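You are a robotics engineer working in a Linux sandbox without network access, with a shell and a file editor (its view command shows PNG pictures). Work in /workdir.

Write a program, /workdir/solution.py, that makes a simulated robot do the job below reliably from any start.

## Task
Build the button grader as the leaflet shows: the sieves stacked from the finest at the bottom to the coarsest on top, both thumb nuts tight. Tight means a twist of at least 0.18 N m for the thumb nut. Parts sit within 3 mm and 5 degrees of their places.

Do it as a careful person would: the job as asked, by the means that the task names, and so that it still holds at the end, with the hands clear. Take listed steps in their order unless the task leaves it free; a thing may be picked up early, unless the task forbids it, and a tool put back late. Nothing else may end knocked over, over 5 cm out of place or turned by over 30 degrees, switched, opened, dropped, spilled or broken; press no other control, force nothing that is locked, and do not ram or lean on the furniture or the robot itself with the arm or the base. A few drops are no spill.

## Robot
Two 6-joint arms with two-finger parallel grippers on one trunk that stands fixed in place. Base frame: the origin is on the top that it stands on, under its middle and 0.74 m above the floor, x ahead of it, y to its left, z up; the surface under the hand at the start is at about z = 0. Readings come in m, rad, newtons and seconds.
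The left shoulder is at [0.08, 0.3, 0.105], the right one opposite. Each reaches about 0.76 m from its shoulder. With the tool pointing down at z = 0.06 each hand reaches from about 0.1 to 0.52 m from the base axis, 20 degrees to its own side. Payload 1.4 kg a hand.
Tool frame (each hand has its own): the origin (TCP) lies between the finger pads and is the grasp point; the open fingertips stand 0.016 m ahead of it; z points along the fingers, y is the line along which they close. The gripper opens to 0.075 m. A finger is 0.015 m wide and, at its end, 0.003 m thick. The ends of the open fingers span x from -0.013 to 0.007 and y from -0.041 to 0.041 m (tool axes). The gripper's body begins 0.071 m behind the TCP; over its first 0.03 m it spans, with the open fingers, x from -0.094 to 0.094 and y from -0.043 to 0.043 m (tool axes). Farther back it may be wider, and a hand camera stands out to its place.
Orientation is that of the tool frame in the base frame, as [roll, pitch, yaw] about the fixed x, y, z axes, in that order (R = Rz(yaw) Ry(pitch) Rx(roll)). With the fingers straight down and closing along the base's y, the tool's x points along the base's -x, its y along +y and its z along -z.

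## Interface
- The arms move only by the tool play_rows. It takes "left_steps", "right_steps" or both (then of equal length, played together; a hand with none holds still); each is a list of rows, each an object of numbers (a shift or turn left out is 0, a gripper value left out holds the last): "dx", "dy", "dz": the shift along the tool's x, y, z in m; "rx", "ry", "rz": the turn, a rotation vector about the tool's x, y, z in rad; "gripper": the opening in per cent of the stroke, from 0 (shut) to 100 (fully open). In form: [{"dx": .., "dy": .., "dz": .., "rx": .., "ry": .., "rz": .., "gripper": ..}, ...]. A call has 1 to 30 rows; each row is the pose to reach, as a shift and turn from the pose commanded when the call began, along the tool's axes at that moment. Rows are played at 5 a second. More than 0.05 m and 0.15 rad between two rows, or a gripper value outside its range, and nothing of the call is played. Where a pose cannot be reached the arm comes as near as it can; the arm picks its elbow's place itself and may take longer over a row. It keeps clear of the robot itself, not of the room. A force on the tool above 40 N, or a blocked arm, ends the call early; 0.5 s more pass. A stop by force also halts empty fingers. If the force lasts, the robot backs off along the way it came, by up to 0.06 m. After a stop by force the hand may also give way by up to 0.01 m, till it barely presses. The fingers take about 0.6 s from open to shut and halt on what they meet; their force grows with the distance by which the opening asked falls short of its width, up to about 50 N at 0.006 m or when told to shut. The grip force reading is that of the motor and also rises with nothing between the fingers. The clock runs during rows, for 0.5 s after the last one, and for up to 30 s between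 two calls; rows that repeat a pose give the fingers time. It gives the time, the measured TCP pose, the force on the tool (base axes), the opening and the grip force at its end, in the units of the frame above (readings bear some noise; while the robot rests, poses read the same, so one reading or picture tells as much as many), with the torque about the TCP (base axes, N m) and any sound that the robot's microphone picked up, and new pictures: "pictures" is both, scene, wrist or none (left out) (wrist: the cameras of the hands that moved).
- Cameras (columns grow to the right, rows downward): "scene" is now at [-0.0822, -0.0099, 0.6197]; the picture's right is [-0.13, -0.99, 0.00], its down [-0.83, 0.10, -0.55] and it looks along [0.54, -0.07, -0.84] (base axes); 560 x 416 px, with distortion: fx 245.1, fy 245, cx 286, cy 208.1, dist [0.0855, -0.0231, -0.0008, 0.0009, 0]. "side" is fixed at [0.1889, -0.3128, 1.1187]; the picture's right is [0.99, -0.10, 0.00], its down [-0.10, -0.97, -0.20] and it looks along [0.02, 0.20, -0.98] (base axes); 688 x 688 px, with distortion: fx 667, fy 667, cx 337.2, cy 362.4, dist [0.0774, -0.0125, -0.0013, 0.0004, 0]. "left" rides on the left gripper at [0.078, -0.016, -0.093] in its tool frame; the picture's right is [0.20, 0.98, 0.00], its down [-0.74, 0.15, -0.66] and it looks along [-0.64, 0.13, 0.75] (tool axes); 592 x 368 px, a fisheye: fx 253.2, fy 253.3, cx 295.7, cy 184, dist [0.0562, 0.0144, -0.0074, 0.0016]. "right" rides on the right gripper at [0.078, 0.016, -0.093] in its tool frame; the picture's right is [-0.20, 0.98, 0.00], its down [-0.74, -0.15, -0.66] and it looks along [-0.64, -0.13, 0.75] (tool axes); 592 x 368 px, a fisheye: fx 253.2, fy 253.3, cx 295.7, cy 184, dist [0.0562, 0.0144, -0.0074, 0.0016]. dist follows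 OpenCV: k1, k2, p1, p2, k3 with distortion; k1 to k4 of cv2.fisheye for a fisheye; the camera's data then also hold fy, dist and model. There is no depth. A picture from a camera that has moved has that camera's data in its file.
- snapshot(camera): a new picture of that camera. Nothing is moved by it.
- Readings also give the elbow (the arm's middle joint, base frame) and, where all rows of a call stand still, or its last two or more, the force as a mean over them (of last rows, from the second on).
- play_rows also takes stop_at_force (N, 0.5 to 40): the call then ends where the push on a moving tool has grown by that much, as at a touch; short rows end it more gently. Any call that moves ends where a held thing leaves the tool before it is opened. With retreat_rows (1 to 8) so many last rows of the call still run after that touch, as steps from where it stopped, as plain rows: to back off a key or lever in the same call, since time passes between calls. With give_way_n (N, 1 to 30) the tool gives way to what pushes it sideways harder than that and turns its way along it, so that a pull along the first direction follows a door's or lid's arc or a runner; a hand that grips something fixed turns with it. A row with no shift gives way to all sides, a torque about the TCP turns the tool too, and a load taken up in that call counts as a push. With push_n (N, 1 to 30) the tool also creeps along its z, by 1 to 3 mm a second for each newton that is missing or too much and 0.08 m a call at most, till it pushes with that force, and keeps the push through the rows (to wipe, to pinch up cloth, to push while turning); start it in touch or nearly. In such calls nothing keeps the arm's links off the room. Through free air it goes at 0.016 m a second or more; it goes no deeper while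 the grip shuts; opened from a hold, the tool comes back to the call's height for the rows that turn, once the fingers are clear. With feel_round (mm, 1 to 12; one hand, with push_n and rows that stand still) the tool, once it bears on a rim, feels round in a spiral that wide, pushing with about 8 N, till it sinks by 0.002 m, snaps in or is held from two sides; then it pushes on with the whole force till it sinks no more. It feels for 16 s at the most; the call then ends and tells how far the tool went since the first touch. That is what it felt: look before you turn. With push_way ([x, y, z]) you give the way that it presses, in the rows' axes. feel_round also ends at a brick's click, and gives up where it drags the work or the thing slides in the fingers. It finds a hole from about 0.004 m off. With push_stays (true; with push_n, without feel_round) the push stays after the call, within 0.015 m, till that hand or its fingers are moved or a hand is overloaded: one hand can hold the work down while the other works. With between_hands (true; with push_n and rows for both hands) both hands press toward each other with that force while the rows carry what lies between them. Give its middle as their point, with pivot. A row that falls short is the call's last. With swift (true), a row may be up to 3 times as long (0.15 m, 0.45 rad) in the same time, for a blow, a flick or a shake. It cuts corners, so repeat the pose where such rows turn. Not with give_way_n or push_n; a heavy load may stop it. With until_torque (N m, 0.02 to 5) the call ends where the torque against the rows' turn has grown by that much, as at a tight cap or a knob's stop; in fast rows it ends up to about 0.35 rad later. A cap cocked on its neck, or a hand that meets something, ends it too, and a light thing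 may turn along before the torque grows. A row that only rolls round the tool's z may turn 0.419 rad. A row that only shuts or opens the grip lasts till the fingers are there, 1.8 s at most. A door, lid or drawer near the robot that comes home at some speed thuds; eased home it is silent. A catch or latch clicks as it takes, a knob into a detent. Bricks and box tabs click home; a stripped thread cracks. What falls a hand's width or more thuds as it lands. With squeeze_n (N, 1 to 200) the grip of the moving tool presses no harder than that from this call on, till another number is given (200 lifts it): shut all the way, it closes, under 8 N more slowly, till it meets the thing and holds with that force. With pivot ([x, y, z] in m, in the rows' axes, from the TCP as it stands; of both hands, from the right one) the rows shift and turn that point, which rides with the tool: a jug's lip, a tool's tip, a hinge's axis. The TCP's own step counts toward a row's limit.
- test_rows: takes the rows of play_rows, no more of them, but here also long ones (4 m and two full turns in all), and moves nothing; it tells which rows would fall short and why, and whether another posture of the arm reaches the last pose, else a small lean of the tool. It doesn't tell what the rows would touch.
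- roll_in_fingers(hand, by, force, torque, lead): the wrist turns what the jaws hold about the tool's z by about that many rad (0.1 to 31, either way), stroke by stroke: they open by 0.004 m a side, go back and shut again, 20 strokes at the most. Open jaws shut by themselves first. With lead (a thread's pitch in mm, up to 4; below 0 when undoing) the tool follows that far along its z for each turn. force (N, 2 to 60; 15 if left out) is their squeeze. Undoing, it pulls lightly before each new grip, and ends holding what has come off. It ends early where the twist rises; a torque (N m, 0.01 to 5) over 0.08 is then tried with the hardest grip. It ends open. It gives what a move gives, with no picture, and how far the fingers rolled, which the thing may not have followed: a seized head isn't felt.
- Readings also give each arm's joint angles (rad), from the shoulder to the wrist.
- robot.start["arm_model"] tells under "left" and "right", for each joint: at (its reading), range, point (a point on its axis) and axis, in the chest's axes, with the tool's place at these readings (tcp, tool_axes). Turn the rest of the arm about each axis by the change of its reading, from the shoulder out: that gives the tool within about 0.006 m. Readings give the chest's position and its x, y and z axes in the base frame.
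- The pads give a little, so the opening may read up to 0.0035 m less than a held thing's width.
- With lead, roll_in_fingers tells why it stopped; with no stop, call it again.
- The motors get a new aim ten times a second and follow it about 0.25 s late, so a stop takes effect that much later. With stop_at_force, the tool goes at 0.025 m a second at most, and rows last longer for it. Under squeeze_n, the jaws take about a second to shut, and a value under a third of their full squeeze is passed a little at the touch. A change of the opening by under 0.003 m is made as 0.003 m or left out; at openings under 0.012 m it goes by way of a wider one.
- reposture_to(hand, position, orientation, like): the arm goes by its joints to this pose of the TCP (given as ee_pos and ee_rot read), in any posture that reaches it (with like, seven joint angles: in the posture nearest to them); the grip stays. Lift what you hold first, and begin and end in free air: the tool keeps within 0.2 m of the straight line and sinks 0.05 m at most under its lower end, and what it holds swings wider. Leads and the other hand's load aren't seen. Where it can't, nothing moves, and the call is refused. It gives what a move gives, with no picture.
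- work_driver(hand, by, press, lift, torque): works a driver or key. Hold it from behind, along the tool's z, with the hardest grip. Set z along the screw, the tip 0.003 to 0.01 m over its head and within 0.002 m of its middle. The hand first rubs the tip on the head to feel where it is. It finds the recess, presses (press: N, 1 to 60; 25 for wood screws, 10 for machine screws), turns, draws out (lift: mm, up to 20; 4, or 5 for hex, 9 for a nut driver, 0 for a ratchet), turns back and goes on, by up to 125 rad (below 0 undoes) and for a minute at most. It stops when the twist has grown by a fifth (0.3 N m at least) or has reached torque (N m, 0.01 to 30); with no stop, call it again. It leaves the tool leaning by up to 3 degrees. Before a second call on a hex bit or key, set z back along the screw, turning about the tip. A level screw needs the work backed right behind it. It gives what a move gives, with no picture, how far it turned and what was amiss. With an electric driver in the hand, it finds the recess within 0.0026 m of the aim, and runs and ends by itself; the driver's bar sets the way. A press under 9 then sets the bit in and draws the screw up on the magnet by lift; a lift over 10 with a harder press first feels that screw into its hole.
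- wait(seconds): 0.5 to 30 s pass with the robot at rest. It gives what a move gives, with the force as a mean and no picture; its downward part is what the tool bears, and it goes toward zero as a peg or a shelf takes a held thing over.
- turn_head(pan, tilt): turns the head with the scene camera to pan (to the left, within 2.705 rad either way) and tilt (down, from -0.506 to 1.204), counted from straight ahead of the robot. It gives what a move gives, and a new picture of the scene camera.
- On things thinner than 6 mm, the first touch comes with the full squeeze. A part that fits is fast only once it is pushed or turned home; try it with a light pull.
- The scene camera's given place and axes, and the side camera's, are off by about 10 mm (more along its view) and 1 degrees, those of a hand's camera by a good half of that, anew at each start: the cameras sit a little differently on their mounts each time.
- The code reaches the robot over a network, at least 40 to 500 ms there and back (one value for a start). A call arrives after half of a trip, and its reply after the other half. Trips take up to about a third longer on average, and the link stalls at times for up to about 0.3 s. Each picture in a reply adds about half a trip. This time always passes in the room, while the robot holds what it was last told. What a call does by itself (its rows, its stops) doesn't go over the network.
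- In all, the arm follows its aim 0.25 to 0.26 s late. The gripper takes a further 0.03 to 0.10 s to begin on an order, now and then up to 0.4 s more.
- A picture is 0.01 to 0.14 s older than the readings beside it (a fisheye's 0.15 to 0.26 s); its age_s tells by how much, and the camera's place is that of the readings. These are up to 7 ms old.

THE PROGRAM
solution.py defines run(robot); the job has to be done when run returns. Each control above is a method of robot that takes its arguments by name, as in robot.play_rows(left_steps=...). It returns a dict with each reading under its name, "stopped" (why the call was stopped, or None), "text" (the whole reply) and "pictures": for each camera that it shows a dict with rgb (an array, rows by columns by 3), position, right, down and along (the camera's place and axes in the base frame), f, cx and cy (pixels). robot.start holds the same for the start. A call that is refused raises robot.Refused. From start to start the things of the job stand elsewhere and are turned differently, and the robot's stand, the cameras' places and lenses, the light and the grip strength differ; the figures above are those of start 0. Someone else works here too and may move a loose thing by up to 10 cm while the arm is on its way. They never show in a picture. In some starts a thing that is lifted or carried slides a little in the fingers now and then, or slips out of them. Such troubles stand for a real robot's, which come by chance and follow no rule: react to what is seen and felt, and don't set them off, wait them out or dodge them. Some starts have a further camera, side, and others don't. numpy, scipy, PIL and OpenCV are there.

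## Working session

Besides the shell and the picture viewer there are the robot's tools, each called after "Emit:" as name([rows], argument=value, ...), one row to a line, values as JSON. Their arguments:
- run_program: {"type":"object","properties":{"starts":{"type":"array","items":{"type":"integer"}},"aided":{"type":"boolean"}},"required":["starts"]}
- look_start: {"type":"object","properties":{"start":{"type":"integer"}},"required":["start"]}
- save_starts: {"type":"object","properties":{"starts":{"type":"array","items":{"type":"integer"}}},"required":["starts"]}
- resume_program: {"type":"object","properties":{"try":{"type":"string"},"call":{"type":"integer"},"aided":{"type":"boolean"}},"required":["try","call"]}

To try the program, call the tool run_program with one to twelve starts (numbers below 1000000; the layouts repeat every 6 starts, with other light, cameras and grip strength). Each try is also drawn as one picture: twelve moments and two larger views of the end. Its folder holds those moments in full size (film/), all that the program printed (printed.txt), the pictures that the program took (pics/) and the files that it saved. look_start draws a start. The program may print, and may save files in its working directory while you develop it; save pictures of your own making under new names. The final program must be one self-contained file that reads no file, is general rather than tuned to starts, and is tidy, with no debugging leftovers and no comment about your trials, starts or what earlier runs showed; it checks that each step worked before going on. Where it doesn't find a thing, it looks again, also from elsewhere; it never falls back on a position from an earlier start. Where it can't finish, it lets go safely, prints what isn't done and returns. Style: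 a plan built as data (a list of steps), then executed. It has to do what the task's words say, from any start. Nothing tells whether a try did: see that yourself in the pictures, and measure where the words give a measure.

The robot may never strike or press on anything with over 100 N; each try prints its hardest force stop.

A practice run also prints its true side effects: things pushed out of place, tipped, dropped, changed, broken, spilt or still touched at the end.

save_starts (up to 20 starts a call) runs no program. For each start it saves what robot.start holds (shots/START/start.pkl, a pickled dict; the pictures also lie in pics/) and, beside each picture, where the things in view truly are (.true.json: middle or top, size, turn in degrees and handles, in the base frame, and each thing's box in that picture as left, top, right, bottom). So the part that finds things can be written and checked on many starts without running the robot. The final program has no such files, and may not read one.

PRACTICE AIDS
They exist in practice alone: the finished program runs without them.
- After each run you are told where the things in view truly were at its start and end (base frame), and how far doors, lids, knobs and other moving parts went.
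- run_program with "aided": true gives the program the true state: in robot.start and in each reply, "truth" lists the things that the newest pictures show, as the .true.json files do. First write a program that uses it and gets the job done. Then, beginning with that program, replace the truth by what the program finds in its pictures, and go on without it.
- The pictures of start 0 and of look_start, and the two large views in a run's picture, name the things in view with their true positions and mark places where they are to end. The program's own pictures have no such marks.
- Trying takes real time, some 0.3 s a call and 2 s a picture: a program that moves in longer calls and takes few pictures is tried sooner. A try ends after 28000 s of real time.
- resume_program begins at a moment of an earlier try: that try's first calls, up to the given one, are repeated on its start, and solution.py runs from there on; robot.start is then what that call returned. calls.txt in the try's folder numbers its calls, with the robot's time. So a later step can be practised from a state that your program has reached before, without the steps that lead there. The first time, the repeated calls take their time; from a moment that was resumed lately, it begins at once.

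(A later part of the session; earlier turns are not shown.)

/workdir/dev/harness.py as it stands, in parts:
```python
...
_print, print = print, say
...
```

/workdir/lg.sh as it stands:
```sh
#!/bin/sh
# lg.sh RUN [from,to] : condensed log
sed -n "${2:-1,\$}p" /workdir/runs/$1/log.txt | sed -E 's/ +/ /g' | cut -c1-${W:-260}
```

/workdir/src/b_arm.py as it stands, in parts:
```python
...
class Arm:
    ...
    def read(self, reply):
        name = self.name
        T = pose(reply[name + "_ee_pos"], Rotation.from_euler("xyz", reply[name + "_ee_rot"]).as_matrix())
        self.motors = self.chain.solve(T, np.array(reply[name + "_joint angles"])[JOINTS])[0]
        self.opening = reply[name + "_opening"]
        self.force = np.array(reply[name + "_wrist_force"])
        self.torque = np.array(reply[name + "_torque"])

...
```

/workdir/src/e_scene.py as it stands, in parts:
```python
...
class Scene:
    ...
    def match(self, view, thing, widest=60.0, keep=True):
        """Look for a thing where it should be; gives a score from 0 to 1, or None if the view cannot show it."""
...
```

Emit:
run_program(starts=[6,7,8,9,10,11], aided=true)

```text
start 6: the program ran to its end; ended at 2014 s after 1070 calls; force stops 0; side effects: none; picture: runs/025_start6/film.png
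truly, at the start (base frame, m): grader base middle [0.27, -0.057, 0.118], turned -90.0 degrees; catch pan middle [0.182, -0.241, 0.013], turned -84.0 degrees; sieve middle [0.368, 0.26, 0.015], turned -117.0 degrees; sieve middle [0.212, -0.414, 0.015], turned -89.0 degrees; sieve middle [0.233, 0.13, 0.015], turned -99.0 degrees; sieve middle [0.381, -0.248, 0.015], turned -93.0 degrees; sieve middle [0.214, 0.289, 0.015], turned -74.0 degrees; sieve middle [0.368, 0.13, 0.015], turned -72.0 degrees; grader lid middle [0.383, -0.391, 0.014], turned -82.0 degrees; clamp bar middle [0.41, -0.058, 0.007], turned -95.0 degrees; rubber washer middle [0.391, 0.391, 0.005], turned -82.0 degrees; rubber washer middle [0.48, -0.417, 0.005], turned -75.0 degrees; thumb nut middle [0.273, 0.393, 0.009], turned -114.0 degrees; thumb nut middle [0.231, -0.505, 0.009], turned -110.0 degrees; leaflet middle [0.569, 0.242, 0.133], turned -88.0 degrees
truly, at the end (base frame, m): grader base middle [0.252, -0.058, 0.118], turned -101.0 degrees; catch pan middle [0.252, -0.059, 0.022], turned -41.0 degrees; sieve middle [0.252, -0.059, 0.044], turned -172.0 degrees; sieve middle [0.252, -0.059, 0.068], turned 2.0 degrees; sieve middle [0.251, -0.058, 0.092], turned 143.0 degrees; sieve middle [0.251, -0.059, 0.116], turned -61.0 degrees; sieve middle [0.252, -0.058, 0.14], turned -158.0 degrees; sieve middle [0.251, -0.058, 0.164], turned -110.0 degrees; grader lid middle [0.251, -0.058, 0.187], turned -34.0 degrees; clamp bar middle [0.252, -0.058, 0.209], turned -101.0 degrees; rubber washer middle [0.269, 0.027, 0.221], turned 170.0 degrees; rubber washer middle [0.236, -0.142, 0.221], turned 6.0 degrees; thumb nut middle [0.269, 0.026, 0.235], turned 122.0 degrees; thumb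 nut middle [0.236, -0.143, 0.235], turned -39.0 degrees; leaflet middle [0.569, 0.242, 0.133], turned -88.0 degrees
truly, parts that move: light switch rocker turns from -7 (shut) to 7 (open) degrees: 7 at the start, 7 to 7 on the way, 7 at the end
[153] Trying to stack the white sieve: the white is no longer where it was.
[185] Trying to stack the white sieve: the white does not sit right.
[1070] The grader is built.
[1070] END t=2014 pics=245 cpu=106 real=4274

start 7: the program ran to its end; ended at 1359 s after 965 calls; force stops 0; side effects: grader nut is still touched; picture: runs/025_start7/film.png
truly, at the start (base frame, m): grader base middle [0.246, -0.065, 0.118], turned -96.0 degrees; catch pan middle [0.212, -0.249, 0.013], turned -85.0 degrees; sieve middle [0.369, 0.258, 0.015], turned -111.0 degrees; sieve middle [0.223, -0.397, 0.015], turned -115.0 degrees; sieve middle [0.206, 0.129, 0.015], turned -90.0 degrees; sieve middle [0.407, -0.262, 0.015], turned -88.0 degrees; sieve middle [0.216, 0.269, 0.015], turned -89.0 degrees; sieve middle [0.368, 0.13, 0.015], turned -72.0 degrees; grader lid middle [0.366, -0.397, 0.014], turned -89.0 degrees; clamp bar middle [0.409, -0.083, 0.007], turned -96.0 degrees; rubber washer middle [0.369, 0.392, 0.005], turned -63.0 degrees; rubber washer middle [0.317, -0.476, 0.005], turned -95.0 degrees; thumb nut middle [0.28, 0.367, 0.009], turned -84.0 degrees; thumb nut middle [0.195, -0.517, 0.009], turned -121.0 degrees; leaflet middle [0.554, 0.213, 0.133], turned -90.0 degrees
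truly, at the end (base frame, m): grader base middle [0.246, -0.065, 0.118], turned -96.0 degrees; catch pan middle [0.247, -0.065, 0.022], turned -47.0 degrees; sieve middle [0.247, -0.065, 0.044], turned 90.0 degrees; sieve middle [0.246, -0.065, 0.068], turned 10.0 degrees; sieve middle [0.246, -0.065, 0.092], turned -110.0 degrees; sieve middle [0.247, -0.064, 0.116], turned -54.0 degrees; sieve middle [0.247, -0.064, 0.14], turned -153.0 degrees; sieve middle [0.247, -0.064, 0.164], turned -112.0 degrees; grader lid middle [0.247, -0.065, 0.187], turned -22.0 degrees; clamp bar middle [0.246, -0.065, 0.21], turned -96.0 degrees; rubber washer middle [0.256, 0.02, 0.222], turned -156.0 degrees; rubber washer middle [0.236, -0.15, 0.222], turned -6.0 degrees; thumb nut middle [0.256, 0.02, 0.243], turned 165.0 degrees; thumb nut middle [0.241, -0.143, 0.249], turned -2.0 degrees
truly, parts that move: light switch rocker turns from -7 (shut) to 7 (open) degrees: 7 at the start, 7 to 7 on the way, 7 at the end
[105] Trying to set the pan into the ring: the pan cannot be lined up with its place.
[155] Trying to stack the yellow sieve: the yellow is no longer where it was.
[221] Trying to stack the yellow sieve: the yellow cannot be lined up with its place.
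[289] Trying to stack the yellow sieve: the yellow does not sit right.
[363] Trying to stack the green sieve: the green does not sit right.
[864] Trying to start the right nut: the right nut does not sit on its thread.
[965] Trying to start the right nut: the right nut does not catch its thread.
[965] Trying to start the right nut: the right hand cannot reach that far.
[965] Trying to start the right nut: the right hand cannot reach that far.
[965] Trying to start the right nut: the right hand cannot reach that far.
[965] Trying to start the right nut: the right hand cannot reach that far.
[965] Trying to start the right nut: the right hand cannot reach that far.
[965] Trying to let go safely: the right hand cannot reach that far.
[965] Trying to let go safely: the right hand cannot reach that far.
[965] Trying to let go safely: the right hand cannot reach that far.
[965] Trying to let go safely: the right hand cannot reach that far.
[965] Trying to let go safely: the right hand cannot reach that far.
[965] Trying to let go safely: the right hand cannot reach that far.
[965] Trying to let go safely: the right hand cannot reach that far.
[965] Not done: start the right nut; tighten the left nut; tighten the right nut; take the hands clear.
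[965] END t=1359 pics=269 cpu=103 real=2069

start 8: the program ran to its end; ended at 2268 s after 1192 calls; force stops 0; side effects: none; picture: runs/025_start8/film.png
truly, at the start (base frame, m): grader base middle [0.281, -0.058, 0.118], turned -89.0 degrees; catch pan middle [0.191, -0.259, 0.013], turned -67.0 degrees; sieve middle [0.368, 0.26, 0.015], turned -117.0 degrees; sieve middle [0.21, -0.407, 0.015], turned -95.0 degrees; sieve middle [0.217, 0.121, 0.015], turned -95.0 degrees; sieve middle [0.413, -0.253, 0.015], turned -77.0 degrees; sieve middle [0.18, 0.249, 0.015], turned -80.0 degrees; sieve middle [0.368, 0.13, 0.015], turned -72.0 degrees; grader lid middle [0.394, -0.392, 0.014], turned -94.0 degrees; clamp bar middle [0.446, -0.055, 0.007], turned -77.0 degrees; rubber washer middle [0.346, 0.388, 0.005], turned -84.0 degrees; rubber washer middle [0.492, -0.457, 0.005], turned -102.0 degrees; thumb nut middle [0.248, 0.367, 0.009], turned -75.0 degrees; thumb nut middle [0.304, -0.5, 0.009], turned -120.0 degrees; leaflet middle [0.576, 0.311, 0.133], turned -90.0 degrees
truly, at the end (base frame, m): grader base middle [0.27, -0.061, 0.118], turned -96.0 degrees; catch pan middle [0.27, -0.061, 0.022], turned -18.0 degrees; sieve middle [0.27, -0.061, 0.044], turned -151.0 degrees; sieve middle [0.27, -0.061, 0.068], turned 16.0 degrees; sieve middle [0.27, -0.061, 0.092], turned -100.0 degrees; sieve middle [0.27, -0.061, 0.116], turned -41.0 degrees; sieve middle [0.27, -0.061, 0.14], turned -144.0 degrees; sieve middle [0.27, -0.061, 0.164], turned -126.0 degrees; grader lid middle [0.27, -0.062, 0.187], turned -40.0 degrees; clamp bar middle [0.269, -0.06, 0.209], turned -96.0 degrees; rubber washer middle [0.279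, 0.025, 0.221], turned -179.0 degrees; rubber washer middle [0.26, -0.147, 0.221], turned -15.0 degrees; thumb nut middle [0.279, 0.024, 0.235], turned -171.0 degrees; thumb nut middle [0.261, -0.147, 0.235], turned -7.0 degrees; leaflet middle [0.576, 0.311, 0.133], turned -90.0 degrees
truly, parts that move: light switch rocker turns from -7 (shut) to 7 (open) degrees: 7 at the start, 7 to 7 on the way, 7 at the end
[121] Trying to stack the yellow sieve: the yellow does not sit right.
[671] Trying to start the right nut: the right nut is no longer where it was.
[703] Trying to start the right nut: the right nut is no longer seen in the fingers.
[1123] Trying to tighten the right nut: the fingers missed the right nut.
[1192] The grader is built.
[1192] END t=2268 pics=271 cpu=114 real=4556

start 9: the program ran to its end; ended at 1535 s after 881 calls; force stops 0; side effects: none; picture: runs/025_start9/film.png
truly, at the start (base frame, m): grader base middle [0.235, -0.069, 0.118], turned -93.0 degrees; catch pan middle [0.207, -0.255, 0.013], turned -96.0 degrees; sieve middle [0.368, 0.26, 0.015], turned -117.0 degrees; sieve middle [0.21, -0.388, 0.015], turned -101.0 degrees; sieve middle [0.233, 0.13, 0.015], turned -99.0 degrees; sieve middle [0.505, -0.119, 0.015], turned -107.0 degrees; sieve middle [0.219, 0.296, 0.015], turned -76.0 degrees; sieve middle [0.373, 0.131, 0.015], turned -76.0 degrees; grader lid middle [0.37, -0.364, 0.014], turned -63.0 degrees; clamp bar middle [0.383, -0.15, 0.007], turned -91.0 degrees; rubber washer middle [0.383, 0.36, 0.005], turned -91.0 degrees; rubber washer middle [0.523, -0.388, 0.005], turned -124.0 degrees; thumb nut middle [0.326, 0.399, 0.009], turned -83.0 degrees; thumb nut middle [0.2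, -0.483, 0.009], turned -76.0 degrees; leaflet middle [0.556, 0.263, 0.133], turned -90.0 degrees
truly, at the end (base frame, m): grader base middle [0.235, -0.069, 0.118], turned -93.0 degrees; catch pan middle [0.235, -0.07, 0.022], turned -58.0 degrees; sieve middle [0.235, -0.069, 0.044], turned -168.0 degrees; sieve middle [0.234, -0.069, 0.068], turned -4.0 degrees; sieve middle [0.234, -0.069, 0.092], turned -117.0 degrees; sieve middle [0.234, -0.069, 0.116], turned -85.0 degrees; sieve middle [0.235, -0.068, 0.14], turned -157.0 degrees; sieve middle [0.236, -0.068, 0.164], turned -148.0 degrees; grader lid middle [0.236, -0.068, 0.187], turned 6.0 degrees; clamp bar middle [0.235, -0.069, 0.21], turned -93.0 degrees; rubber washer middle [0.238, 0.026, 0.228], turned -168.0 degrees; rubber washer middle [0.523, -0.388, 0.005], turned -124.0 degrees; thumb nut middle [0.326, 0.399, 0.009], turned -83.0 degrees; thumb nut middle [0.2, -0.483, 0.009], turned -76.0 degrees; leaflet middle [0.556, 0.263, 0.133], turned -90.0 degrees
truly, parts that move: light switch rocker turns from -7 (shut) to 7 (open) degrees: 7 at the start, 7 to 7 on the way, 7 at the end
[356] Trying to stack the red sieve: the red cannot be lined up with its place.
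[434] Trying to stack the red sieve: the red does not sit right.
[586] Trying to put the left washer on: the left washer is not seen in its place.
[667] Trying to put the left washer on: the left washer is nowhere to be seen.
[701] Trying to put the left washer on: the left washer is no longer where it was.
[733] Trying to put the left washer on: the left washer is no longer where it was.
[766] Trying to put the left washer on: the left washer is no longer where it was.
[799] Trying to put the left washer on: the left washer is no longer where it was.
[879] Trying to put the left washer on: the left washer is nowhere to be seen.
[881] Not done: put the left washer on; put the right washer on; start the left nut; start the right nut; tighten the left nut; tighten the right nut; take the hands clear.
[881] END t=1534 pics=235 cpu=116 real=1582

start 10: the program ran to its end; ended at 1827 s after 1073 calls; force stops 0; side effects: grader nut is still touched; picture: runs/025_start10/film.png
truly, at the start (base frame, m): grader base middle [0.327, 0.084, 0.118], turned -82.0 degrees; catch pan middle [0.145, 0.019, 0.013], turned -97.0 degrees; sieve middle [0.418, 0.41, 0.015], turned -117.0 degrees; sieve middle [0.171, -0.245, 0.015], turned -90.0 degrees; sieve middle [0.281, 0.279, 0.015], turned -88.0 degrees; sieve middle [0.49, -0.094, 0.015], turned -74.0 degrees; sieve middle [0.199, 0.406, 0.015], turned -82.0 degrees; sieve middle [0.418, 0.28, 0.015], turned -72.0 degrees; grader lid middle [0.427, -0.231, 0.014], turned -98.0 degrees; clamp bar middle [0.453, 0.088, 0.007], turned -92.0 degrees; rubber washer middle [0.361, 0.558, 0.005], turned -116.0 degrees; rubber washer middle [0.325, -0.284, 0.005], turned -111.0 degrees; thumb nut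 middle [0.263, 0.511, 0.009], turned -121.0 degrees; thumb nut middle [0.245, -0.355, 0.009], turned -121.0 degrees; leaflet middle [0.615, 0.366, 0.133], turned -94.0 degrees
truly, at the end (base frame, m): grader base middle [0.329, 0.084, 0.118], turned -84.0 degrees; catch pan middle [0.328, 0.084, 0.022], turned -71.0 degrees; sieve middle [0.328, 0.084, 0.044], turned 149.0 degrees; sieve middle [0.328, 0.084, 0.068], turned -24.0 degrees; sieve middle [0.328, 0.084, 0.092], turned -77.0 degrees; sieve middle [0.328, 0.084, 0.116], turned -37.0 degrees; sieve middle [0.328, 0.085, 0.14], turned 168.0 degrees; sieve middle [0.328, 0.085, 0.164], turned -111.0 degrees; grader lid middle [0.328, 0.085, 0.187], turned -46.0 degrees; clamp bar middle [0.329, 0.084, 0.21], turned -84.0 degrees; rubber washer middle [0.32, 0.169, 0.222], turned 146.0 degrees; rubber washer middle [0.337, -0.001, 0.222], turned 35.0 degrees; thumb nut middle [0.32, 0.17, 0.243], turned 141.0 degrees; thumb nut middle [0.337, -0.003, 0.25], turned -12.0 degrees; leaflet middle [0.615, 0.366, 0.133], turned -94.0 degrees
truly, parts that move: light switch rocker turns from -7 (shut) to 7 (open) degrees: 7 at the start, 7 to 7 on the way, 7 at the end
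[581] Trying to put the right washer on: the right washer does not go over its stud.
[749] Trying to put the right washer on: the right washer does not go over its stud.
[890] Trying to put the right washer on: the right washer does not go over its stud.
[1073] Trying to start the right nut: the right nut cannot be lined up with its place.
[1073] Trying to start the right nut: the right hand cannot reach that far.
[1073] Trying to start the right nut: the right hand cannot reach that far.
[1073] Trying to start the right nut: the right hand cannot reach that far.
[1073] Trying to start the right nut: the right hand cannot reach that far.
[1073] Trying to start the right nut: the right hand cannot reach that far.
[1073] Trying to start the right nut: the right hand cannot reach that far.
[1073] Trying to let go safely: the right hand cannot reach that far.
[1073] Trying to let go safely: the right hand cannot reach that far.
[1073] Trying to let go safely: the right hand cannot reach that far.
[1073] Trying to let go safely: the right hand cannot reach that far.
[1073] Trying to let go safely: the right hand cannot reach that far.
[1073] Trying to let go safely: the right hand cannot reach that far.
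[1073] Trying to let go safely: the right hand cannot reach that far.
[1073] Not done: start the right nut; tighten the left nut; tighten the right nut; take the hands clear.
[1073] END t=1827 pics=344 cpu=124 real=2990

start 11: the program ran to its end; ended at 1992 s after 1124 calls; force stops 0; side effects: none; picture: runs/025_start11/film.png
truly, at the start (base frame, m): grader base middle [0.282, -0.072, 0.118], turned -91.0 degrees; catch pan middle [0.248, -0.253, 0.013], turned -96.0 degrees; sieve middle [0.368, 0.26, 0.015], turned -117.0 degrees; sieve middle [0.212, -0.4, 0.015], turned -100.0 degrees; sieve middle [0.228, 0.121, 0.015], turned -87.0 degrees; sieve middle [0.426, -0.24, 0.015], turned -75.0 degrees; sieve middle [0.224, 0.295, 0.015], turned -91.0 degrees; sieve middle [0.368, 0.13, 0.015], turned -72.0 degrees; grader lid middle [0.398, -0.384, 0.014], turned -72.0 degrees; clamp bar middle [0.398, -0.06, 0.007], turned -90.0 degrees; rubber washer middle [0.345, 0.406, 0.005], turned -60.0 degrees; rubber washer middle [0.394, -0.494, 0.005], turned -129.0 degrees; thumb nut middle [0.28, 0.383, 0.009], turned -71.0 degrees; thumb nut middle [0.315, -0.502, 0.009], turned -75.0 degrees; leaflet middle [0.548, 0.197, 0.133], turned -90.0 degrees
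truly, at the end (base frame, m): grader base middle [0.274, -0.075, 0.118], turned -96.0 degrees; catch pan middle [0.274, -0.075, 0.022], turned -120.0 degrees; sieve middle [0.274, -0.076, 0.044], turned -178.0 degrees; sieve middle [0.274, -0.076, 0.068], turned 9.0 degrees; sieve middle [0.274, -0.076, 0.092], turned -92.0 degrees; sieve middle [0.273, -0.077, 0.116], turned -57.0 degrees; sieve middle [0.273, -0.077, 0.14], turned -171.0 degrees; sieve middle [0.273, -0.076, 0.164], turned -106.0 degrees; grader lid middle [0.273, -0.076, 0.187], turned -19.0 degrees; clamp bar middle [0.273, -0.075, 0.209], turned -96.0 degrees; rubber washer middle [0.283, 0.011, 0.221], turned -158.0 degrees; rubber washer middle [0.264, -0.161, 0.221], turned -50.0 degrees; thumb nut middle [0.283, 0.011, 0.235], turned -138.0 degrees; thumb nut middle [0.264, -0.16, 0.235], turned -1.0 degrees; leaflet middle [0.548, 0.197, 0.133], turned -90.0 degrees
truly, parts that move: light switch rocker turns from -7 (shut) to 7 (open) degrees: 7 at the start, 7 to 7 on the way, 7 at the end
[74] Trying to stack the yellow sieve: the yellow is no longer where it was.
[124] Trying to stack the green sieve: the green is no longer seen in the fingers.
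[507] Trying to put the bar over the studs: the bar does not go over its stud.
[1124] The grader is built.
[1124] END t=1992 pics=265 cpu=106 real=4148
```

```bash
cd /workdir; ls runs | tail -8
```

```text
023_start1
024_start1
025_start10
025_start11
025_start6
025_start7
025_start8
025_start9
```

```bash
cd /workdir && for s in 6 8 11; do echo == $s; W=150 ./lg.sh 025_start$s | grep -E "STEP 1[678]|turned|stroke|STOPPED|SOUND|nut true|Trying" | awk '/STEP 16/,0' | python3 -c "
import sys,re
L=sys.stdin.read().split('\n'); out=[]; last=''
for l in L:
    if 'nut true' in l: last=l.split('nut true')[1]; continue
    if 'turned' in l:
        m=re.match(r'\[(\d+) (\d+)s\] turned (\S+) (\S+) \[(.*?)\] \[(.*?)\] (\S+) (\S+)',l)
        c=re.match(r' \[(.*?)\] (\S+) base (.*)',last)
        h=float(m[7])
        if h<2.2 or m[3]=='None': print(m[1],m[2],'sq',m[3],'T',m[4],'h',m[7],'end',m[8],'| before: z',c[1].split()[-1],'yaw',c[2],'base',c[3].replace(', 0.118',''))
        else: print(m[4],end=' ')
    else: print(l)
"; done
```

```text
== 6
[659 1030s] STEP 16 tighten the left nut t=1030 pics=183 cpu=78 real=1327
[659 1030s] stroke left 40.0 2.89 -107.11
671 1056 sq None T 0.22 h 7.89 end 2.34 | before: z 0.243 yaw 104.0 base [0.27, -0.057] -90.0
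0.2 0.18 0.16 0.19 0.21 0.22 0.23 0.22 0.18 0.17 0.19 0.19 0.18 0.19 0.19 0.25 787 1338 sq 25 T 0.2 h 2.07 end 1.83 | before: z 0.237 yaw 168.0 base [0.27, -0.057] -90.0
793 1353 sq 25 T 0.17 h 1.67 end 2.08 | before: z 0.236 yaw 60.0 base [0.27, -0.057] -90.0
799 1368 sq 25 T 0.18 h 1.31 end 2.32 | before: z 0.236 yaw -49.0 base [0.27, -0.057] -90.0
805 1384 sq 25 T 0.41 h 0.96 end 2.67 | before: z 0.236 yaw -158.0 base [0.27, -0.057] -90.0
811 1399 sq 31 T 0.37 h 0.9 end 3.29 | before: z 0.235 yaw 154.0 base [0.27, -0.057] -90.0
820 1419 sq 37 T 0.4 h 0.83 end 0.62 | before: z 0.235 yaw 149.0 base [0.27, -0.057] -90.0
[827 1436s] STOPPED stopped in row 19 (left hand): the held thing left the tool; the commanded pose is now the measured one
827 1436 sq 43 T 0.04 h 0.83 end 0.38 | before: z 0.235 yaw 148.0 base [0.269, -0.056] -90.0
836 1457 sq 43 T 0.7 h 0.54 end 3.08 | before: z 0.235 yaw 143.0 base [0.265, -0.054] -93.0
844 1475 sq 43 T 0.48 h 0.64 end 2.46 | before: z 0.235 yaw 131.0 base [0.265, -0.054] -93.0
[847 1482s] STEP 17 tighten the right nut t=1482 pics=210 cpu=88 real=2622
[847 1482s] stroke right 40.0 87.6 -12.4
857 1505 sq None T 0.15 h 7.49 end 1.94 | before: z 0.243 yaw -69.0 base [0.265, -0.054] -93.0
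0.17 0.19 0.18 0.18 0.16 0.19 0.18 0.21 0.21 0.21 0.18 0.18 0.2 0.19 0.2 960 1755 sq 25 T 0.18 h 2.01 end 2.93 | before: z 0.238 yaw -100.0 base [0.265, -0.054] -93.0
966 1770 sq 25 T 0.18 h 1.66 end 2.4 | before: z 0.237 yaw 159.0 base [0.265, -0.054] -93.0
973 1787 sq 25 T 0.21 h 1.37 end 2.4 | before: z 0.237 yaw 61.0 base [0.265, -0.054] -93.0
981 1806 sq 25 T 0.19 h 0.98 end 3.45 | before: z 0.237 yaw -37.0 base [0.265, -0.054] -93.0
988 1822 sq 25 T 0.21 h 0.67 end 3.59 | before: z 0.236 yaw -136.0 base [0.265, -0.054] -93.0
994 1837 sq 25 T 0.16 h 0.4 end 2.51 | before: z 0.236 yaw 127.0 base [0.265, -0.054] -93.0
1000 1853 sq 25 T 0.51 h 0.14 end 3.21 | before: z 0.236 yaw 28.0 base [0.265, -0.054] -93.0
1007 1870 sq 25 T 0.44 h 0.15 end 3.17 | before: z 0.235 yaw -18.0 base [0.265, -0.054] -93.0
1014 1887 sq 31 T 0.45 h 0.11 end 5.54 | before: z 0.235 yaw -20.0 base [0.265, -0.054] -93.0
1021 1903 sq 37 T 0.44 h 0.02 end 3.14 | before: z 0.235 yaw -22.0 base [0.265, -0.054] -93.0
1027 1919 sq 43 T 0.48 h 0.03 end 1.79 | before: z 0.235 yaw -22.0 base [0.265, -0.054] -93.0
1038 1940 sq 15 T 0.35 h -0.58 end 4.34 | before: z 0.235 yaw -30.0 base [0.26, -0.056] -96.0
1044 1956 sq 25 T 0.28 h -0.22 end 2.82 | before: z 0.235 yaw -30.0 base [0.26, -0.056] -96.0
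1051 1972 sq 35 T 0.32 h 0.08 end 3.65 | before: z 0.235 yaw -31.0 base [0.259, -0.056] -97.0
1058 1987 sq 200 T 0.8 h 0.14 end 4.32 | before: z 0.235 yaw -32.0 base [0.257, -0.057] -98.0
1066 2003 sq None T 0.15 h -0.3 end 2.9 | before: z 0.235 yaw -39.0 base [0.252, -0.058] -101.0
[1069 2009s] STEP 18 take the hands clear t=2009 pics=245 cpu=106 real=4270

== 8
[750 1211s] STEP 16 tighten the left nut t=1211 pics=207 cpu=85 real=1491
[750 1211s] stroke left 40.0 3.14 -106.86
762 1238 sq None T 0.17 h 7.68 end 1.48 | before: z 0.243 yaw 152.0 base [0.279, -0.057] -90.0
0.25 0.23 0.22 0.19 0.23 0.19 0.24 0.24 0.22 0.24 0.22 0.19 0.22 0.28 0.18 881 1524 sq 25 T 0.16 h 2.11 end 4.0 | before: z 0.237 yaw -19.0 base [0.279, -0.057] -90.0
888 1541 sq 25 T 0.24 h 1.77 end 3.44 | before: z 0.237 yaw -126.0 base [0.279, -0.057] -90.0
895 1559 sq 25 T 0.22 h 1.36 end 2.86 | before: z 0.236 yaw 126.0 base [0.279, -0.057] -90.0
902 1576 sq 25 T 0.25 h 1.01 end 4.24 | before: z 0.236 yaw 19.0 base [0.279, -0.057] -90.0
909 1594 sq 25 T 0.44 h 0.63 end 2.38 | before: z 0.236 yaw -89.0 base [0.279, -0.057] -90.0
915 1609 sq 31 T 0.45 h 0.46 end 3.84 | before: z 0.235 yaw -161.0 base [0.279, -0.057] -90.0
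921 1625 sq 37 T 0.58 h 0.42 end 2.96 | before: z 0.235 yaw -164.0 base [0.279, -0.057] -90.0
930 1646 sq 37 T 0.66 h 0.38 end 4.29 | before: z 0.235 yaw -164.0 base [0.28, -0.057] -90.0
[933 1652s] STEP 17 tighten the right nut t=1652 pics=232 cpu=95 real=2803
[933 1652s] stroke right 35.0 85.63 -14.37
943 1676 sq None T 0.12 h 8.09 end 0.93 | before: z 0.243 yaw -38.0 base [0.28, -0.057] -90.0
0.19 0.13 0.19 0.17 0.15 0.14 0.14 0.16 0.18 0.19 0.16 0.16 0.16 0.2 0.17 0.18 0.17 0.18 1067 1982 sq 25 T 0.19 h 1.86 end 2.41 | before: z 0.237 yaw -14.0 base [0.279, -0.057] -90.0
1073 1997 sq 25 T 0.16 h 1.5 end 2.1 | before: z 0.236 yaw -113.0 base [0.279, -0.057] -90.0
1079 2012 sq 25 T 0.18 h 1.15 end 2.72 | before: z 0.236 yaw 149.0 base [0.279, -0.057] -90.0
1088 2032 sq 25 T 0.5 h 0.83 end 3.15 | before: z 0.236 yaw 51.0 base [0.279, -0.057] -90.0
1095 2049 sq 25 T 0.44 h 0.72 end 3.64 | before: z 0.235 yaw 7.0 base [0.279, -0.057] -90.0
1101 2064 sq 31 T 0.56 h 0.74 end 3.59 | before: z 0.235 yaw 7.0 base [0.279, -0.057] -90.0
1107 2080 sq 15 T 0.3 h 0.79 end 2.22 | before: z 0.235 yaw 6.0 base [0.279, -0.057] -90.0
1114 2097 sq 25 T 0.17 h 0.77 end 0.65 | before: z 0.235 yaw 6.0 base [0.279, -0.057] -90.0
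[1115 2098s] STOPPED stopped in row 2 (right hand): the held thing left the tool; the commanded pose is now the measured one
[1123 2113s] Trying to tighten the right nut: the fingers missed the right nut.
[1124 2116s] stroke right 35.0 85.85 -14.15
1133 2133 sq None T 0.14 h 0.8 end 1.32 | before: z 0.235 yaw 5.0 base [0.278, -0.058] -91.0
1142 2153 sq 25 T 0.57 h 0.7 end 3.55 | before: z 0.235 yaw 5.0 base [0.278, -0.058] -91.0
1148 2168 sq 25 T 0.44 h 0.61 end 3.74 | before: z 0.235 yaw 4.0 base [0.277, -0.058] -91.0
1156 2187 sq 15 T 0.37 h 0.68 end 3.59 | before: z 0.235 yaw 4.0 base [0.277, -0.058] -91.0
1163 2204 sq 25 T 0.4 h 0.76 end 3.2 | before: z 0.235 yaw 4.0 base [0.277, -0.058] -91.0
1169 2220 sq 35 T 0.46 h 0.72 end 2.96 | before: z 0.235 yaw 4.0 base [0.277, -0.058] -91.0
1178 2239 sq 200 T 0.4 h 0.67 end 3.3 | before: z 0.235 yaw 2.0 base [0.276, -0.059] -92.0
1188 2258 sq None T 0.17 h 0.32 end 3.55 | before: z 0.235 yaw -7.0 base [0.27, -0.061] -96.0
[1191 2264s] STEP 18 take the hands clear t=2264 pics=271 cpu=114 real=4553

== 11
[711 1042s] STEP 16 tighten the left nut t=1042 pics=206 cpu=80 real=1340
[711 1042s] stroke left 45.0 3.34 -106.66
721 1064 sq None T 0.21 h 7.51 end 1.28 | before: z 0.243 yaw -177.0 base [0.282, -0.072] -91.0
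0.21 0.22 0.21 0.22 0.21 0.26 0.22 0.22 0.23 0.26 0.27 0.23 0.22 0.21 832 1322 sq 25 T 0.23 h 2.12 end 2.54 | before: z 0.238 yaw 115.0 base [0.282, -0.072] -91.0
839 1338 sq 25 T 0.23 h 1.75 end 2.71 | before: z 0.237 yaw 7.0 base [0.282, -0.072] -91.0
846 1355 sq 25 T 0.26 h 1.41 end 3.18 | before: z 0.237 yaw -100.0 base [0.282, -0.072] -91.0
853 1372 sq 25 T 0.24 h 1.2 end 3.17 | before: z 0.236 yaw 154.0 base [0.282, -0.072] -91.0
860 1389 sq 25 T 0.23 h 0.7 end 3.63 | before: z 0.236 yaw 46.0 base [0.282, -0.072] -91.0
869 1408 sq 25 T 0.37 h 0.33 end 3.08 | before: z 0.236 yaw -62.0 base [0.282, -0.072] -91.0
875 1423 sq 31 T 0.45 h 0.25 end 3.21 | before: z 0.235 yaw -125.0 base [0.282, -0.072] -91.0
882 1440 sq 37 T 0.53 h 0.19 end 3.0 | before: z 0.235 yaw -129.0 base [0.282, -0.072] -91.0
888 1454 sq 37 T 0.51 h 0.18 end 3.29 | before: z 0.235 yaw -133.0 base [0.282, -0.072] -91.0
[891 1460s] STEP 17 tighten the right nut t=1460 pics=231 cpu=89 real=2528
[891 1460s] stroke right 40.0 81.97 -18.03
902 1484 sq None T 0.21 h 7.94 end 1.73 | before: z 0.243 yaw -35.0 base [0.282, -0.072] -91.0
0.15 0.17 0.2 0.2 0.2 0.2 0.25 0.19 0.2 0.17 0.23 0.17 0.21 0.23 0.19 0.21 0.18 0.18 1034 1790 sq 25 T 0.19 h 1.89 end 2.74 | before: z 0.237 yaw -1.0 base [0.282, -0.072] -91.0
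1042 1807 sq 25 T 0.2 h 1.51 end 2.95 | before: z 0.236 yaw -98.0 base [0.282, -0.072] -91.0
1049 1824 sq 25 T 0.17 h 1.17 end 2.98 | before: z 0.236 yaw 163.0 base [0.282, -0.072] -91.0
1056 1840 sq 25 T 0.39 h 0.83 end 3.34 | before: z 0.236 yaw 65.0 base [0.282, -0.072] -91.0
1063 1856 sq 31 T 0.34 h 0.77 end 2.33 | before: z 0.235 yaw 15.0 base [0.282, -0.072] -91.0
1069 1870 sq 37 T 0.46 h 0.66 end 2.89 | before: z 0.235 yaw 11.0 base [0.282, -0.072] -91.0
1077 1888 sq 43 T 0.5 h 0.69 end 4.83 | before: z 0.235 yaw 9.0 base [0.281, -0.073] -92.0
1083 1902 sq 43 T 0.55 h 0.72 end 4.16 | before: z 0.235 yaw 8.0 base [0.281, -0.073] -92.0
1089 1917 sq 15 T 0.31 h 0.81 end 2.28 | before: z 0.235 yaw 8.0 base [0.281, -0.073] -92.0
1095 1932 sq 25 T 0.46 h 0.72 end 3.08 | before: z 0.235 yaw 8.0 base [0.281, -0.073] -92.0
1101 1946 sq 35 T 0.58 h 0.69 end 4.28 | before: z 0.235 yaw 8.0 base [0.281, -0.073] -92.0
1110 1965 sq 200 T 0.6 h 0.74 end 4.59 | before: z 0.235 yaw 7.0 base [0.281, -0.073] -92.0
1120 1982 sq None T 0.2 h 0.45 end 4.26 | before: z 0.235 yaw -1.0 base [0.274, -0.075] -96.0
[1123 1988s] STEP 18 take the hands clear t=1988 pics=265 cpu=106 real=4145
```

View /workdir/runs/025_start6/film.png

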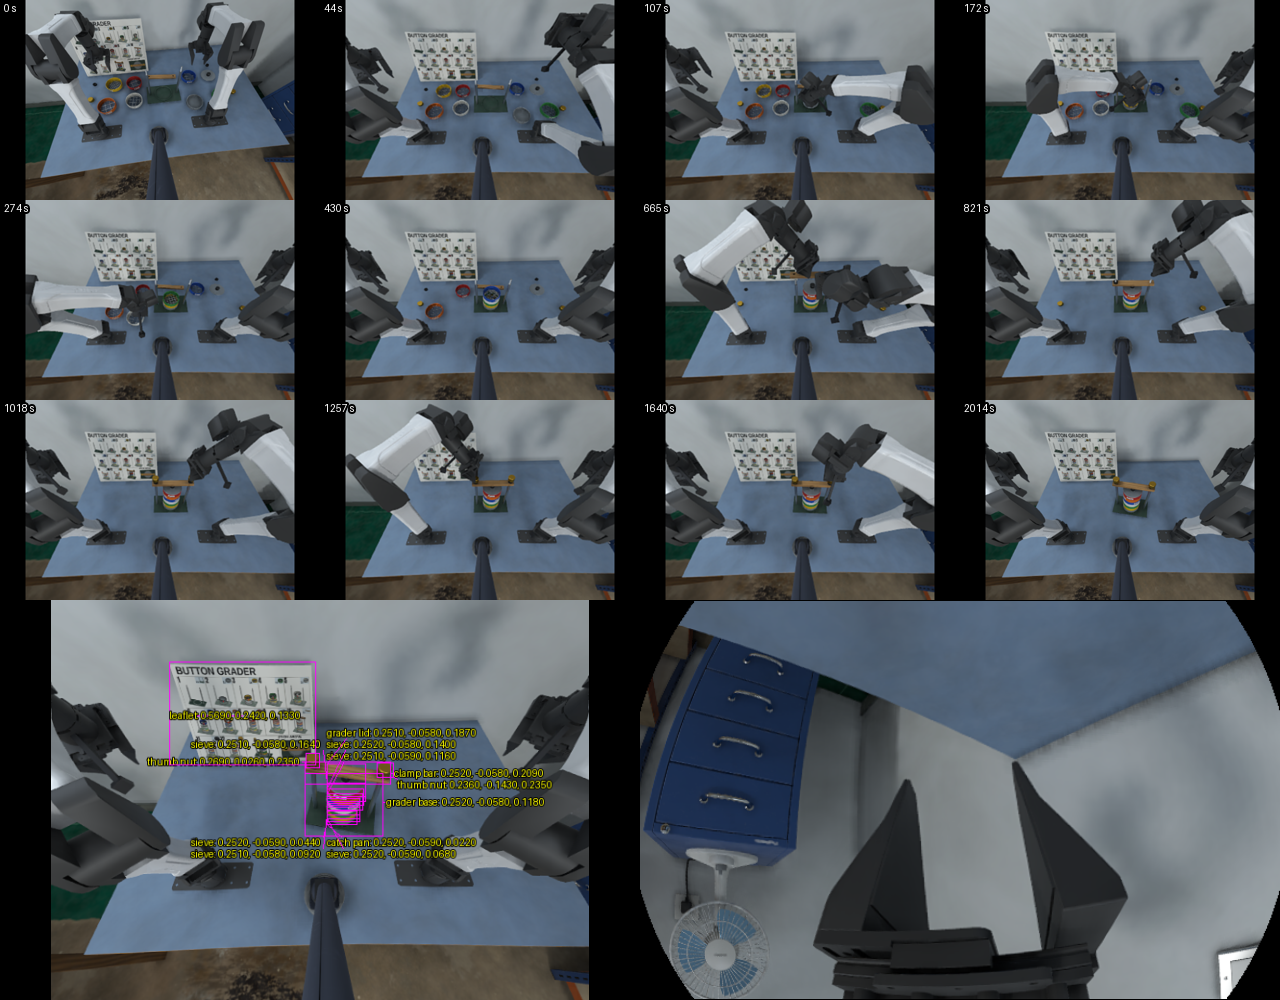

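```bash
cd /workdir && W=190 ./lg.sh 025_start7 | awk '/STEP 14/,0' | head -90
```

```text
[791 1107s] STEP 14 start the left nut t=1107 pics=214 cpu=84 real=1421
[791 1107s] chose 5.29 left 140.0 [-8.1 0.0 18.4 0.0 0.0 0.0]
[795 1118s] look left left nut:1.00 | base [-2.8 -6.6 0.5] tilt 0.1/0 yaw -1.1; left nut [ 6.7 -4.5 -0.6] tilt 0.1/0;
[798 1122s] look left left nut:0.88 | base [-2.8 -6.6 0.5] tilt 0.1/0 yaw -1.1; left nut [ 6.2 -5.1 -0.6] tilt 0.1/0;
[801 1124s] look left left nut:0.89 | base [-2.8 -6.6 0.5] tilt 0.1/0 yaw -1.1; left nut [ 5.5 -5.3 -0.6] tilt 0.1/0;
[806 1131s] look left left nut:1.00 | left nut [ 5.5 -5.6 -0.1] tilt 1.5/1; base [-2.8 -6.6 0.5] tilt 0.1/0 yaw -1.1;
[809 1138s] look left base:0.98 red:0.57 left nut:0.96 | left nut [-0.2 -7.1 -1.0] tilt 1.5/3; base [-2.6 -6.5 0.5] tilt 0.1/0 yaw -1.1;
[812 1142s] look left base:0.95 red:0.45 left nut:0.91 | left nut [-0.8 -6.4 -1.1] tilt 0.8/3; base [-2.5 -6.4 0.5] tilt 0.1/0 yaw -1.2;
[812 1142s] hover [-0.7 3.1 3.8 -0.6 -0.4 -0.1]
[816 1146s] look left base:0.94 red:0.46 left nut:0.95 | left nut [-0.6 -6.7 -1.0] tilt 0.5/2; base [-2.5 -6.4 0.5] tilt 0.1/0 yaw -1.2;
[816 1146s] hover [-0.5 0.6 0.7 -0.5 0.3 -0.2]
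[820 1154s] look left base:0.86 white:0.49 blue:0.52 bar:0.60 left nut:1.00 | left nut [-1.3 -5.9 -0.7] tilt 1.2/0; base [-2.6 -6.3 0.5] tilt 0.1/0 yaw -1.2;
[820 1154s] started 7.62 1.18
[823 1157s] look left base:0.87 green:0.60 white:0.47 blue:0.52 left nut:0.94 | base [-2.8 -6.4 0.5] tilt 0.1/0 yaw -1.1; left nut [-1.6 -5.7 -0.6] tilt 1.7/0;
[823 1157s] sits [ 0.1 -0.3 -0.3] 1.64 0.16 0.94
[824 1159s] STEP 15 start the right nut t=1159 pics=223 cpu=86 real=1502
[824 1159s] chose 5.56 right 140.0 [-8.1 0.0 18.4 0.0 0.0 0.0]
[828 1169s] look right right nut:1.00 | base [-2.8 -6.4 0.5] tilt 0.1/0 yaw -1.1; right nut [-16.2 -9.7 -0.5] tilt 0.1/0;
[831 1172s] look right right nut:0.91 | base [-2.8 -6.4 0.5] tilt 0.1/0 yaw -1.1; right nut [-16.2 -8.0 -0.5] tilt 0.1/0;
[834 1175s] look right right nut:0.68 | base [-2.8 -6.4 0.5] tilt 0.1/0 yaw -1.1; right nut [-16.4 -8.7 -0.5] tilt 0.1/0;
[839 1182s] look right right nut:0.73 | right nut [-11.6 -11.3 0.3] tilt 2.4/1; base [-2.8 -6.4 0.5] tilt 0.1/0 yaw -1.1;
[843 1193s] look right base:0.88 blue:0.52 orange:0.60 right nut:0.84 right washer:0.60 | right nut [-2.3 -4.2 -1.3] tilt 3.2/3; base [-2.1 -7.2 0.5] tilt 0.1/0 yaw -1.0;
[846 1196s] look right base:0.98 green:0.57 white:0.55 blue:0.52 orange:0.50 right nut:0.77 | right nut [-1.8 -4.1 -1.4] tilt 0.8/1; base [-2.0 -7.2 0.5] tilt 0.1/0 yaw -1.0;
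[846 1196s] hover [-0.0 -0.2 2.2 0.5 -0.6 -0.1]
[849 1199s] look right base:0.86 green:0.48 white:0.49 blue:0.45 orange:0.56 right nut:0.88 | right nut [-1.0 -3.0 -2.2] tilt 0.4/2; base [-2.0 -7.1 0.5] tilt 0.1/0 yaw -1.0;
[849 1199s] hover [ 0.7 -1.0 0.0 0.5 0.0 0.8]
[853 1204s] look right base:0.95 green:0.57 white:0.50 blue:0.52 orange:0.49 right nut:0.92 | right nut [-0.7 -2.9 -1.8] tilt 0.8/1; base [-1.9 -7.1 0.5] tilt 0.1/0 yaw -1.0;
[853 1204s] hover [-0.7 0.9 0.6 0.8 -0.3 1.5]
[857 1208s] look right base:0.89 green:0.48 white:0.52 blue:0.47 orange:0.52 right nut:0.82 | right nut [-0.6 -2.6 -1.7] tilt 0.2/1; base [-1.9 -7.1 0.5] tilt 0.1/0 yaw -1.0;
[857 1208s] hover [ 0.3 -0.4 0.5 0.2 -0.2 1.7]
[861 1216s] look right base:0.94 orange:0.53 right nut:0.85 | right nut [ 1.3 -7.1 -2.5] tilt 0.7/2; base [-2.0 -7.2 0.5] tilt 0.1/0 yaw -1.0;
[861 1216s] started 8.75 0.65
[864 1220s] look right base:0.94 orange:0.53 right nut:0.81 | base [-2.2 -7.0 0.5] tilt 0.1/0 yaw -0.9; right nut [-3.3 -6.8 -1.0] tilt 9.8/11;
[864 1220s] sits [3.0 1.5 1.4] 9.79 4.07 0.81
[864 1220s] Trying to start the right nut: the right nut does not sit on its thread.
[865 1222s] chose 4.62 right 130.0 [-9.5 0.0 16.8 0.0 0.0 0.0]
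[868 1226s] look right base:0.89 right nut:0.98 | base [-2.1 -7.1 0.5] tilt 0.1/0 yaw -1.0; right nut [-1.5 -6.1 -1.2] tilt 9.7/11;
[871 1229s] look right base:0.89 right nut:0.76 | base [-2.1 -7.1 0.5] tilt 0.1/0 yaw -1.0; right nut [-1.7 -6.3 -1.2] tilt 9.9/11;
[874 1232s] look right base:0.83 orange:0.55 right nut:0.90 | base [-2.1 -7.0 0.5] tilt 0.1/0 yaw -1.0; right nut [-2.5 -6.8 -1.1] tilt 10.2/11;
[879 1239s] look right base:0.90 right nut:1.00 | right nut [-6.7 -9.1 1.0] tilt 12.2/13; base [-2.1 -7.0 0.5] tilt 0.1/0 yaw -1.0;
[882 1244s] look right base:0.91 right nut:1.00 right washer:0.42 | right nut [ -6.9 -14.0 2.1] tilt 0.2/0; base [-2.1 -7.5 0.5] tilt 0.1/0 yaw -1.1;
[885 1248s] look right base:0.92 orange:0.53 right nut:1.00 | right nut [ -6.0 -13.4 0.7] tilt 0.4/0; base [-2.1 -7.5 0.5] tilt 0.1/0 yaw -1.1;
[885 1248s] hover [-1.2 -1.2 2.1 0.4 0.3 -0.5]
[889 1252s] look right base:0.89 orange:0.54 right nut:1.00 | right nut [ -6.5 -13.1 0.3] tilt 0.6/0; base [-2.1 -7.5 0.5] tilt 0.1/0 yaw -1.1;
[889 1252s] hover [-1.7 -0.5 1.5 0.5 0.5 -0.0]
[893 1256s] look right base:0.99 orange:0.53 red:0.52 right nut:1.00 | right nut [ -6.5 -13.8 0.2] tilt 0.6/0; base [-2.1 -7.4 0.5] tilt 0.1/0 yaw -1.1;
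[893 1256s] hover [-0.4 0.3 0.6 0.2 0.6 0.6]
[897 1264s] look right base:0.98 red:0.55 right nut:1.00 | right nut [-11.3 -8.0 -0.1] tilt 1.8/1; base [-2.1 -7.4 0.5] tilt 0.1/0 yaw -1.1;
[897 1264s] started 11.13 1.76
[904 1279s] look right left base:0.97 right nut:1.00 | right nut [ -6.6 -12.9 -0.2] tilt 0.7/1; base [-2.6 -7.4 0.5] tilt 0.1/0 yaw -1.0;
[904 1279s] hover [-1.1 -2.3 -2.0 0.8 0.2 -0.7]
[909 1284s] look right left base:0.97 orange:0.55 red:0.60 right nut:0.94 | right nut [ -6.6 -13.2 0.2] tilt 1.0/2; base [-2.5 -7.3 0.5] tilt 0.1/0 yaw -1.0;
[909 1284s] hover [ 1.7 1.0 0.6 -0.0 -1.0 -0.0]
[914 1288s] look right left base:0.99 orange:0.47 right nut:0.94 | right nut [ -6.9 -13.9 0.0] tilt 0.8/2; base [-2.5 -7.3 0.5] tilt 0.1/0 yaw -1.0;
[914 1288s] hover [ 1.1 0.8 -0.2 -0.0 -0.7 0.3]
[919 1293s] look right left base:0.97 orange:0.47 right nut:1.00 | right nut [ -7.5 -14.4 0.4] tilt 1.2/2; base [-2.5 -7.3 0.5] tilt 0.1/0 yaw -1.0;
[919 1293s] hover [-1.5 -1.0 1.4 -0.9 -0.6 0.3]
[923 1297s] look right left base:0.97 white:0.46 orange:0.49 right nut:1.00 | right nut [ -6.7 -13.4 0.9] tilt 0.6/2; base [-2.6 -7.4 0.5] tilt 0.1/0 yaw -1.0;
[923 1297s] hover [-0.4 0.0 0.9 -0.2 -0.5 -0.1]
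[928 1304s] look right left base:0.96 orange:0.50 right nut:1.00 red:0.60 | right nut [-11.3 -9.6 0.9] tilt 1.0/1; base [-2.5 -7.1 0.5] tilt 0.1/0 yaw -1.1;
[928 1304s] started 11.1 1.02
[934 1315s] look right left base:0.94 white:0.52 red:0.51 right nut:0.87 | right nut [ -7.3 -14.0 1.6] tilt 1.6/3; base [-2.6 -7.7 0.5] tilt 0.1/0 yaw -1.2;
[934 1315s] hover [ 0.5 1.4 2.2 0.7 -1.5 -0.2]
[939 1320s] look right left base:0.95 orange:0.56 right nut:0.94 | right nut [ -7.0 -14.2 0.6] tilt 1.0/2; base [-2.5 -7.6 0.5] tilt 0.1/0 yaw -1.2;
[939 1320s] hover [ 0.5 -0.4 1.2 0.2 -0.9 0.6]
[944 1327s] look right left base:0.94 orange:0.56 right nut:0.90 red:0.60 | right nut [-11.2 -10.0 0.8] tilt 0.9/2; base [-2.6 -7.4 0.5] tilt 0.1/0 yaw -1.3;
[944 1327s] started 11.0 0.92
[950 1338s] look right left base:0.96 white:0.53 right nut:0.94 | right nut [ -8.2 -15.2 2.5] tilt 2.2/3; base [-2.7 -7.8 0.5] tilt 0.1/0 yaw -1.4;
[950 1338s] hover [ 2.1 3.6 2.2 0.4 -2.1 0.1]
[954 1341s] look right left base:0.96 orange:0.57 red:0.55 right nut:1.00 | right nut [ -7.6 -14.8 2.0] tilt 0.7/1; base [-2.7 -8.1 0.5] tilt 0.1/0 yaw -1.4;
[954 1341s] hover [-1.3 -0.2 0.8 0.6 -0.4 0.4]
[958 1345s] look right left base:0.91 orange:0.55 right nut:1.00 | right nut [ -7.8 -14.7 1.6] tilt 0.3/1; base [-2.7 -8.1 0.5] tilt 0.1/0 yaw -1.3;
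[958 1345s] hover [ 0.0 -0.4 0.2 0.2 -0.2 0.9]
[963 1352s] look right left base:0.96 right nut:1.00 red:0.50 | right nut [-12.3 -11.1 -0.1] tilt 1.0/1; base [-2.6 -7.9 0.5] tilt 0.1/0 yaw -1.4;
[963 1352s] started 11.12 0.97
[965 1359s] Trying to start the right nut: the right nut does not catch its thread.
[965 1359s] Trying to start the right nut: the right hand cannot reach that far.
[965 1359s] Trying to start the right nut: the right hand cannot reach that far.
[965 1359s] Trying to start the right nut: the right hand cannot reach that far.
[965 1359s] Trying to start the right nut: the right hand cannot reach that far.
[965 1359s] Trying to start the right nut: the right hand cannot reach that far.
[965 1359s] STEP None let go safely t=1359 pics=269 cpu=103 real=2069
[965 1359s] Trying to let go safely: the right hand cannot reach that far.
[965 1359s] Trying to let go safely: the right hand cannot reach that far.
[965 1359s] Trying to let go safely: the right hand cannot reach that far.
[965 1359s] Trying to let go safely: the right hand cannot reach that far.
[965 1359s] Trying to let go safely: the right hand cannot reach that far.
[965 1359s] Trying to let go safely: the right hand cannot reach that far.
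[965 1359s] Trying to let go safely: the right hand cannot reach that far.
[965 1359s] Not done: start the right nut; tighten the left nut; tighten the right nut; take the hands clear.
```

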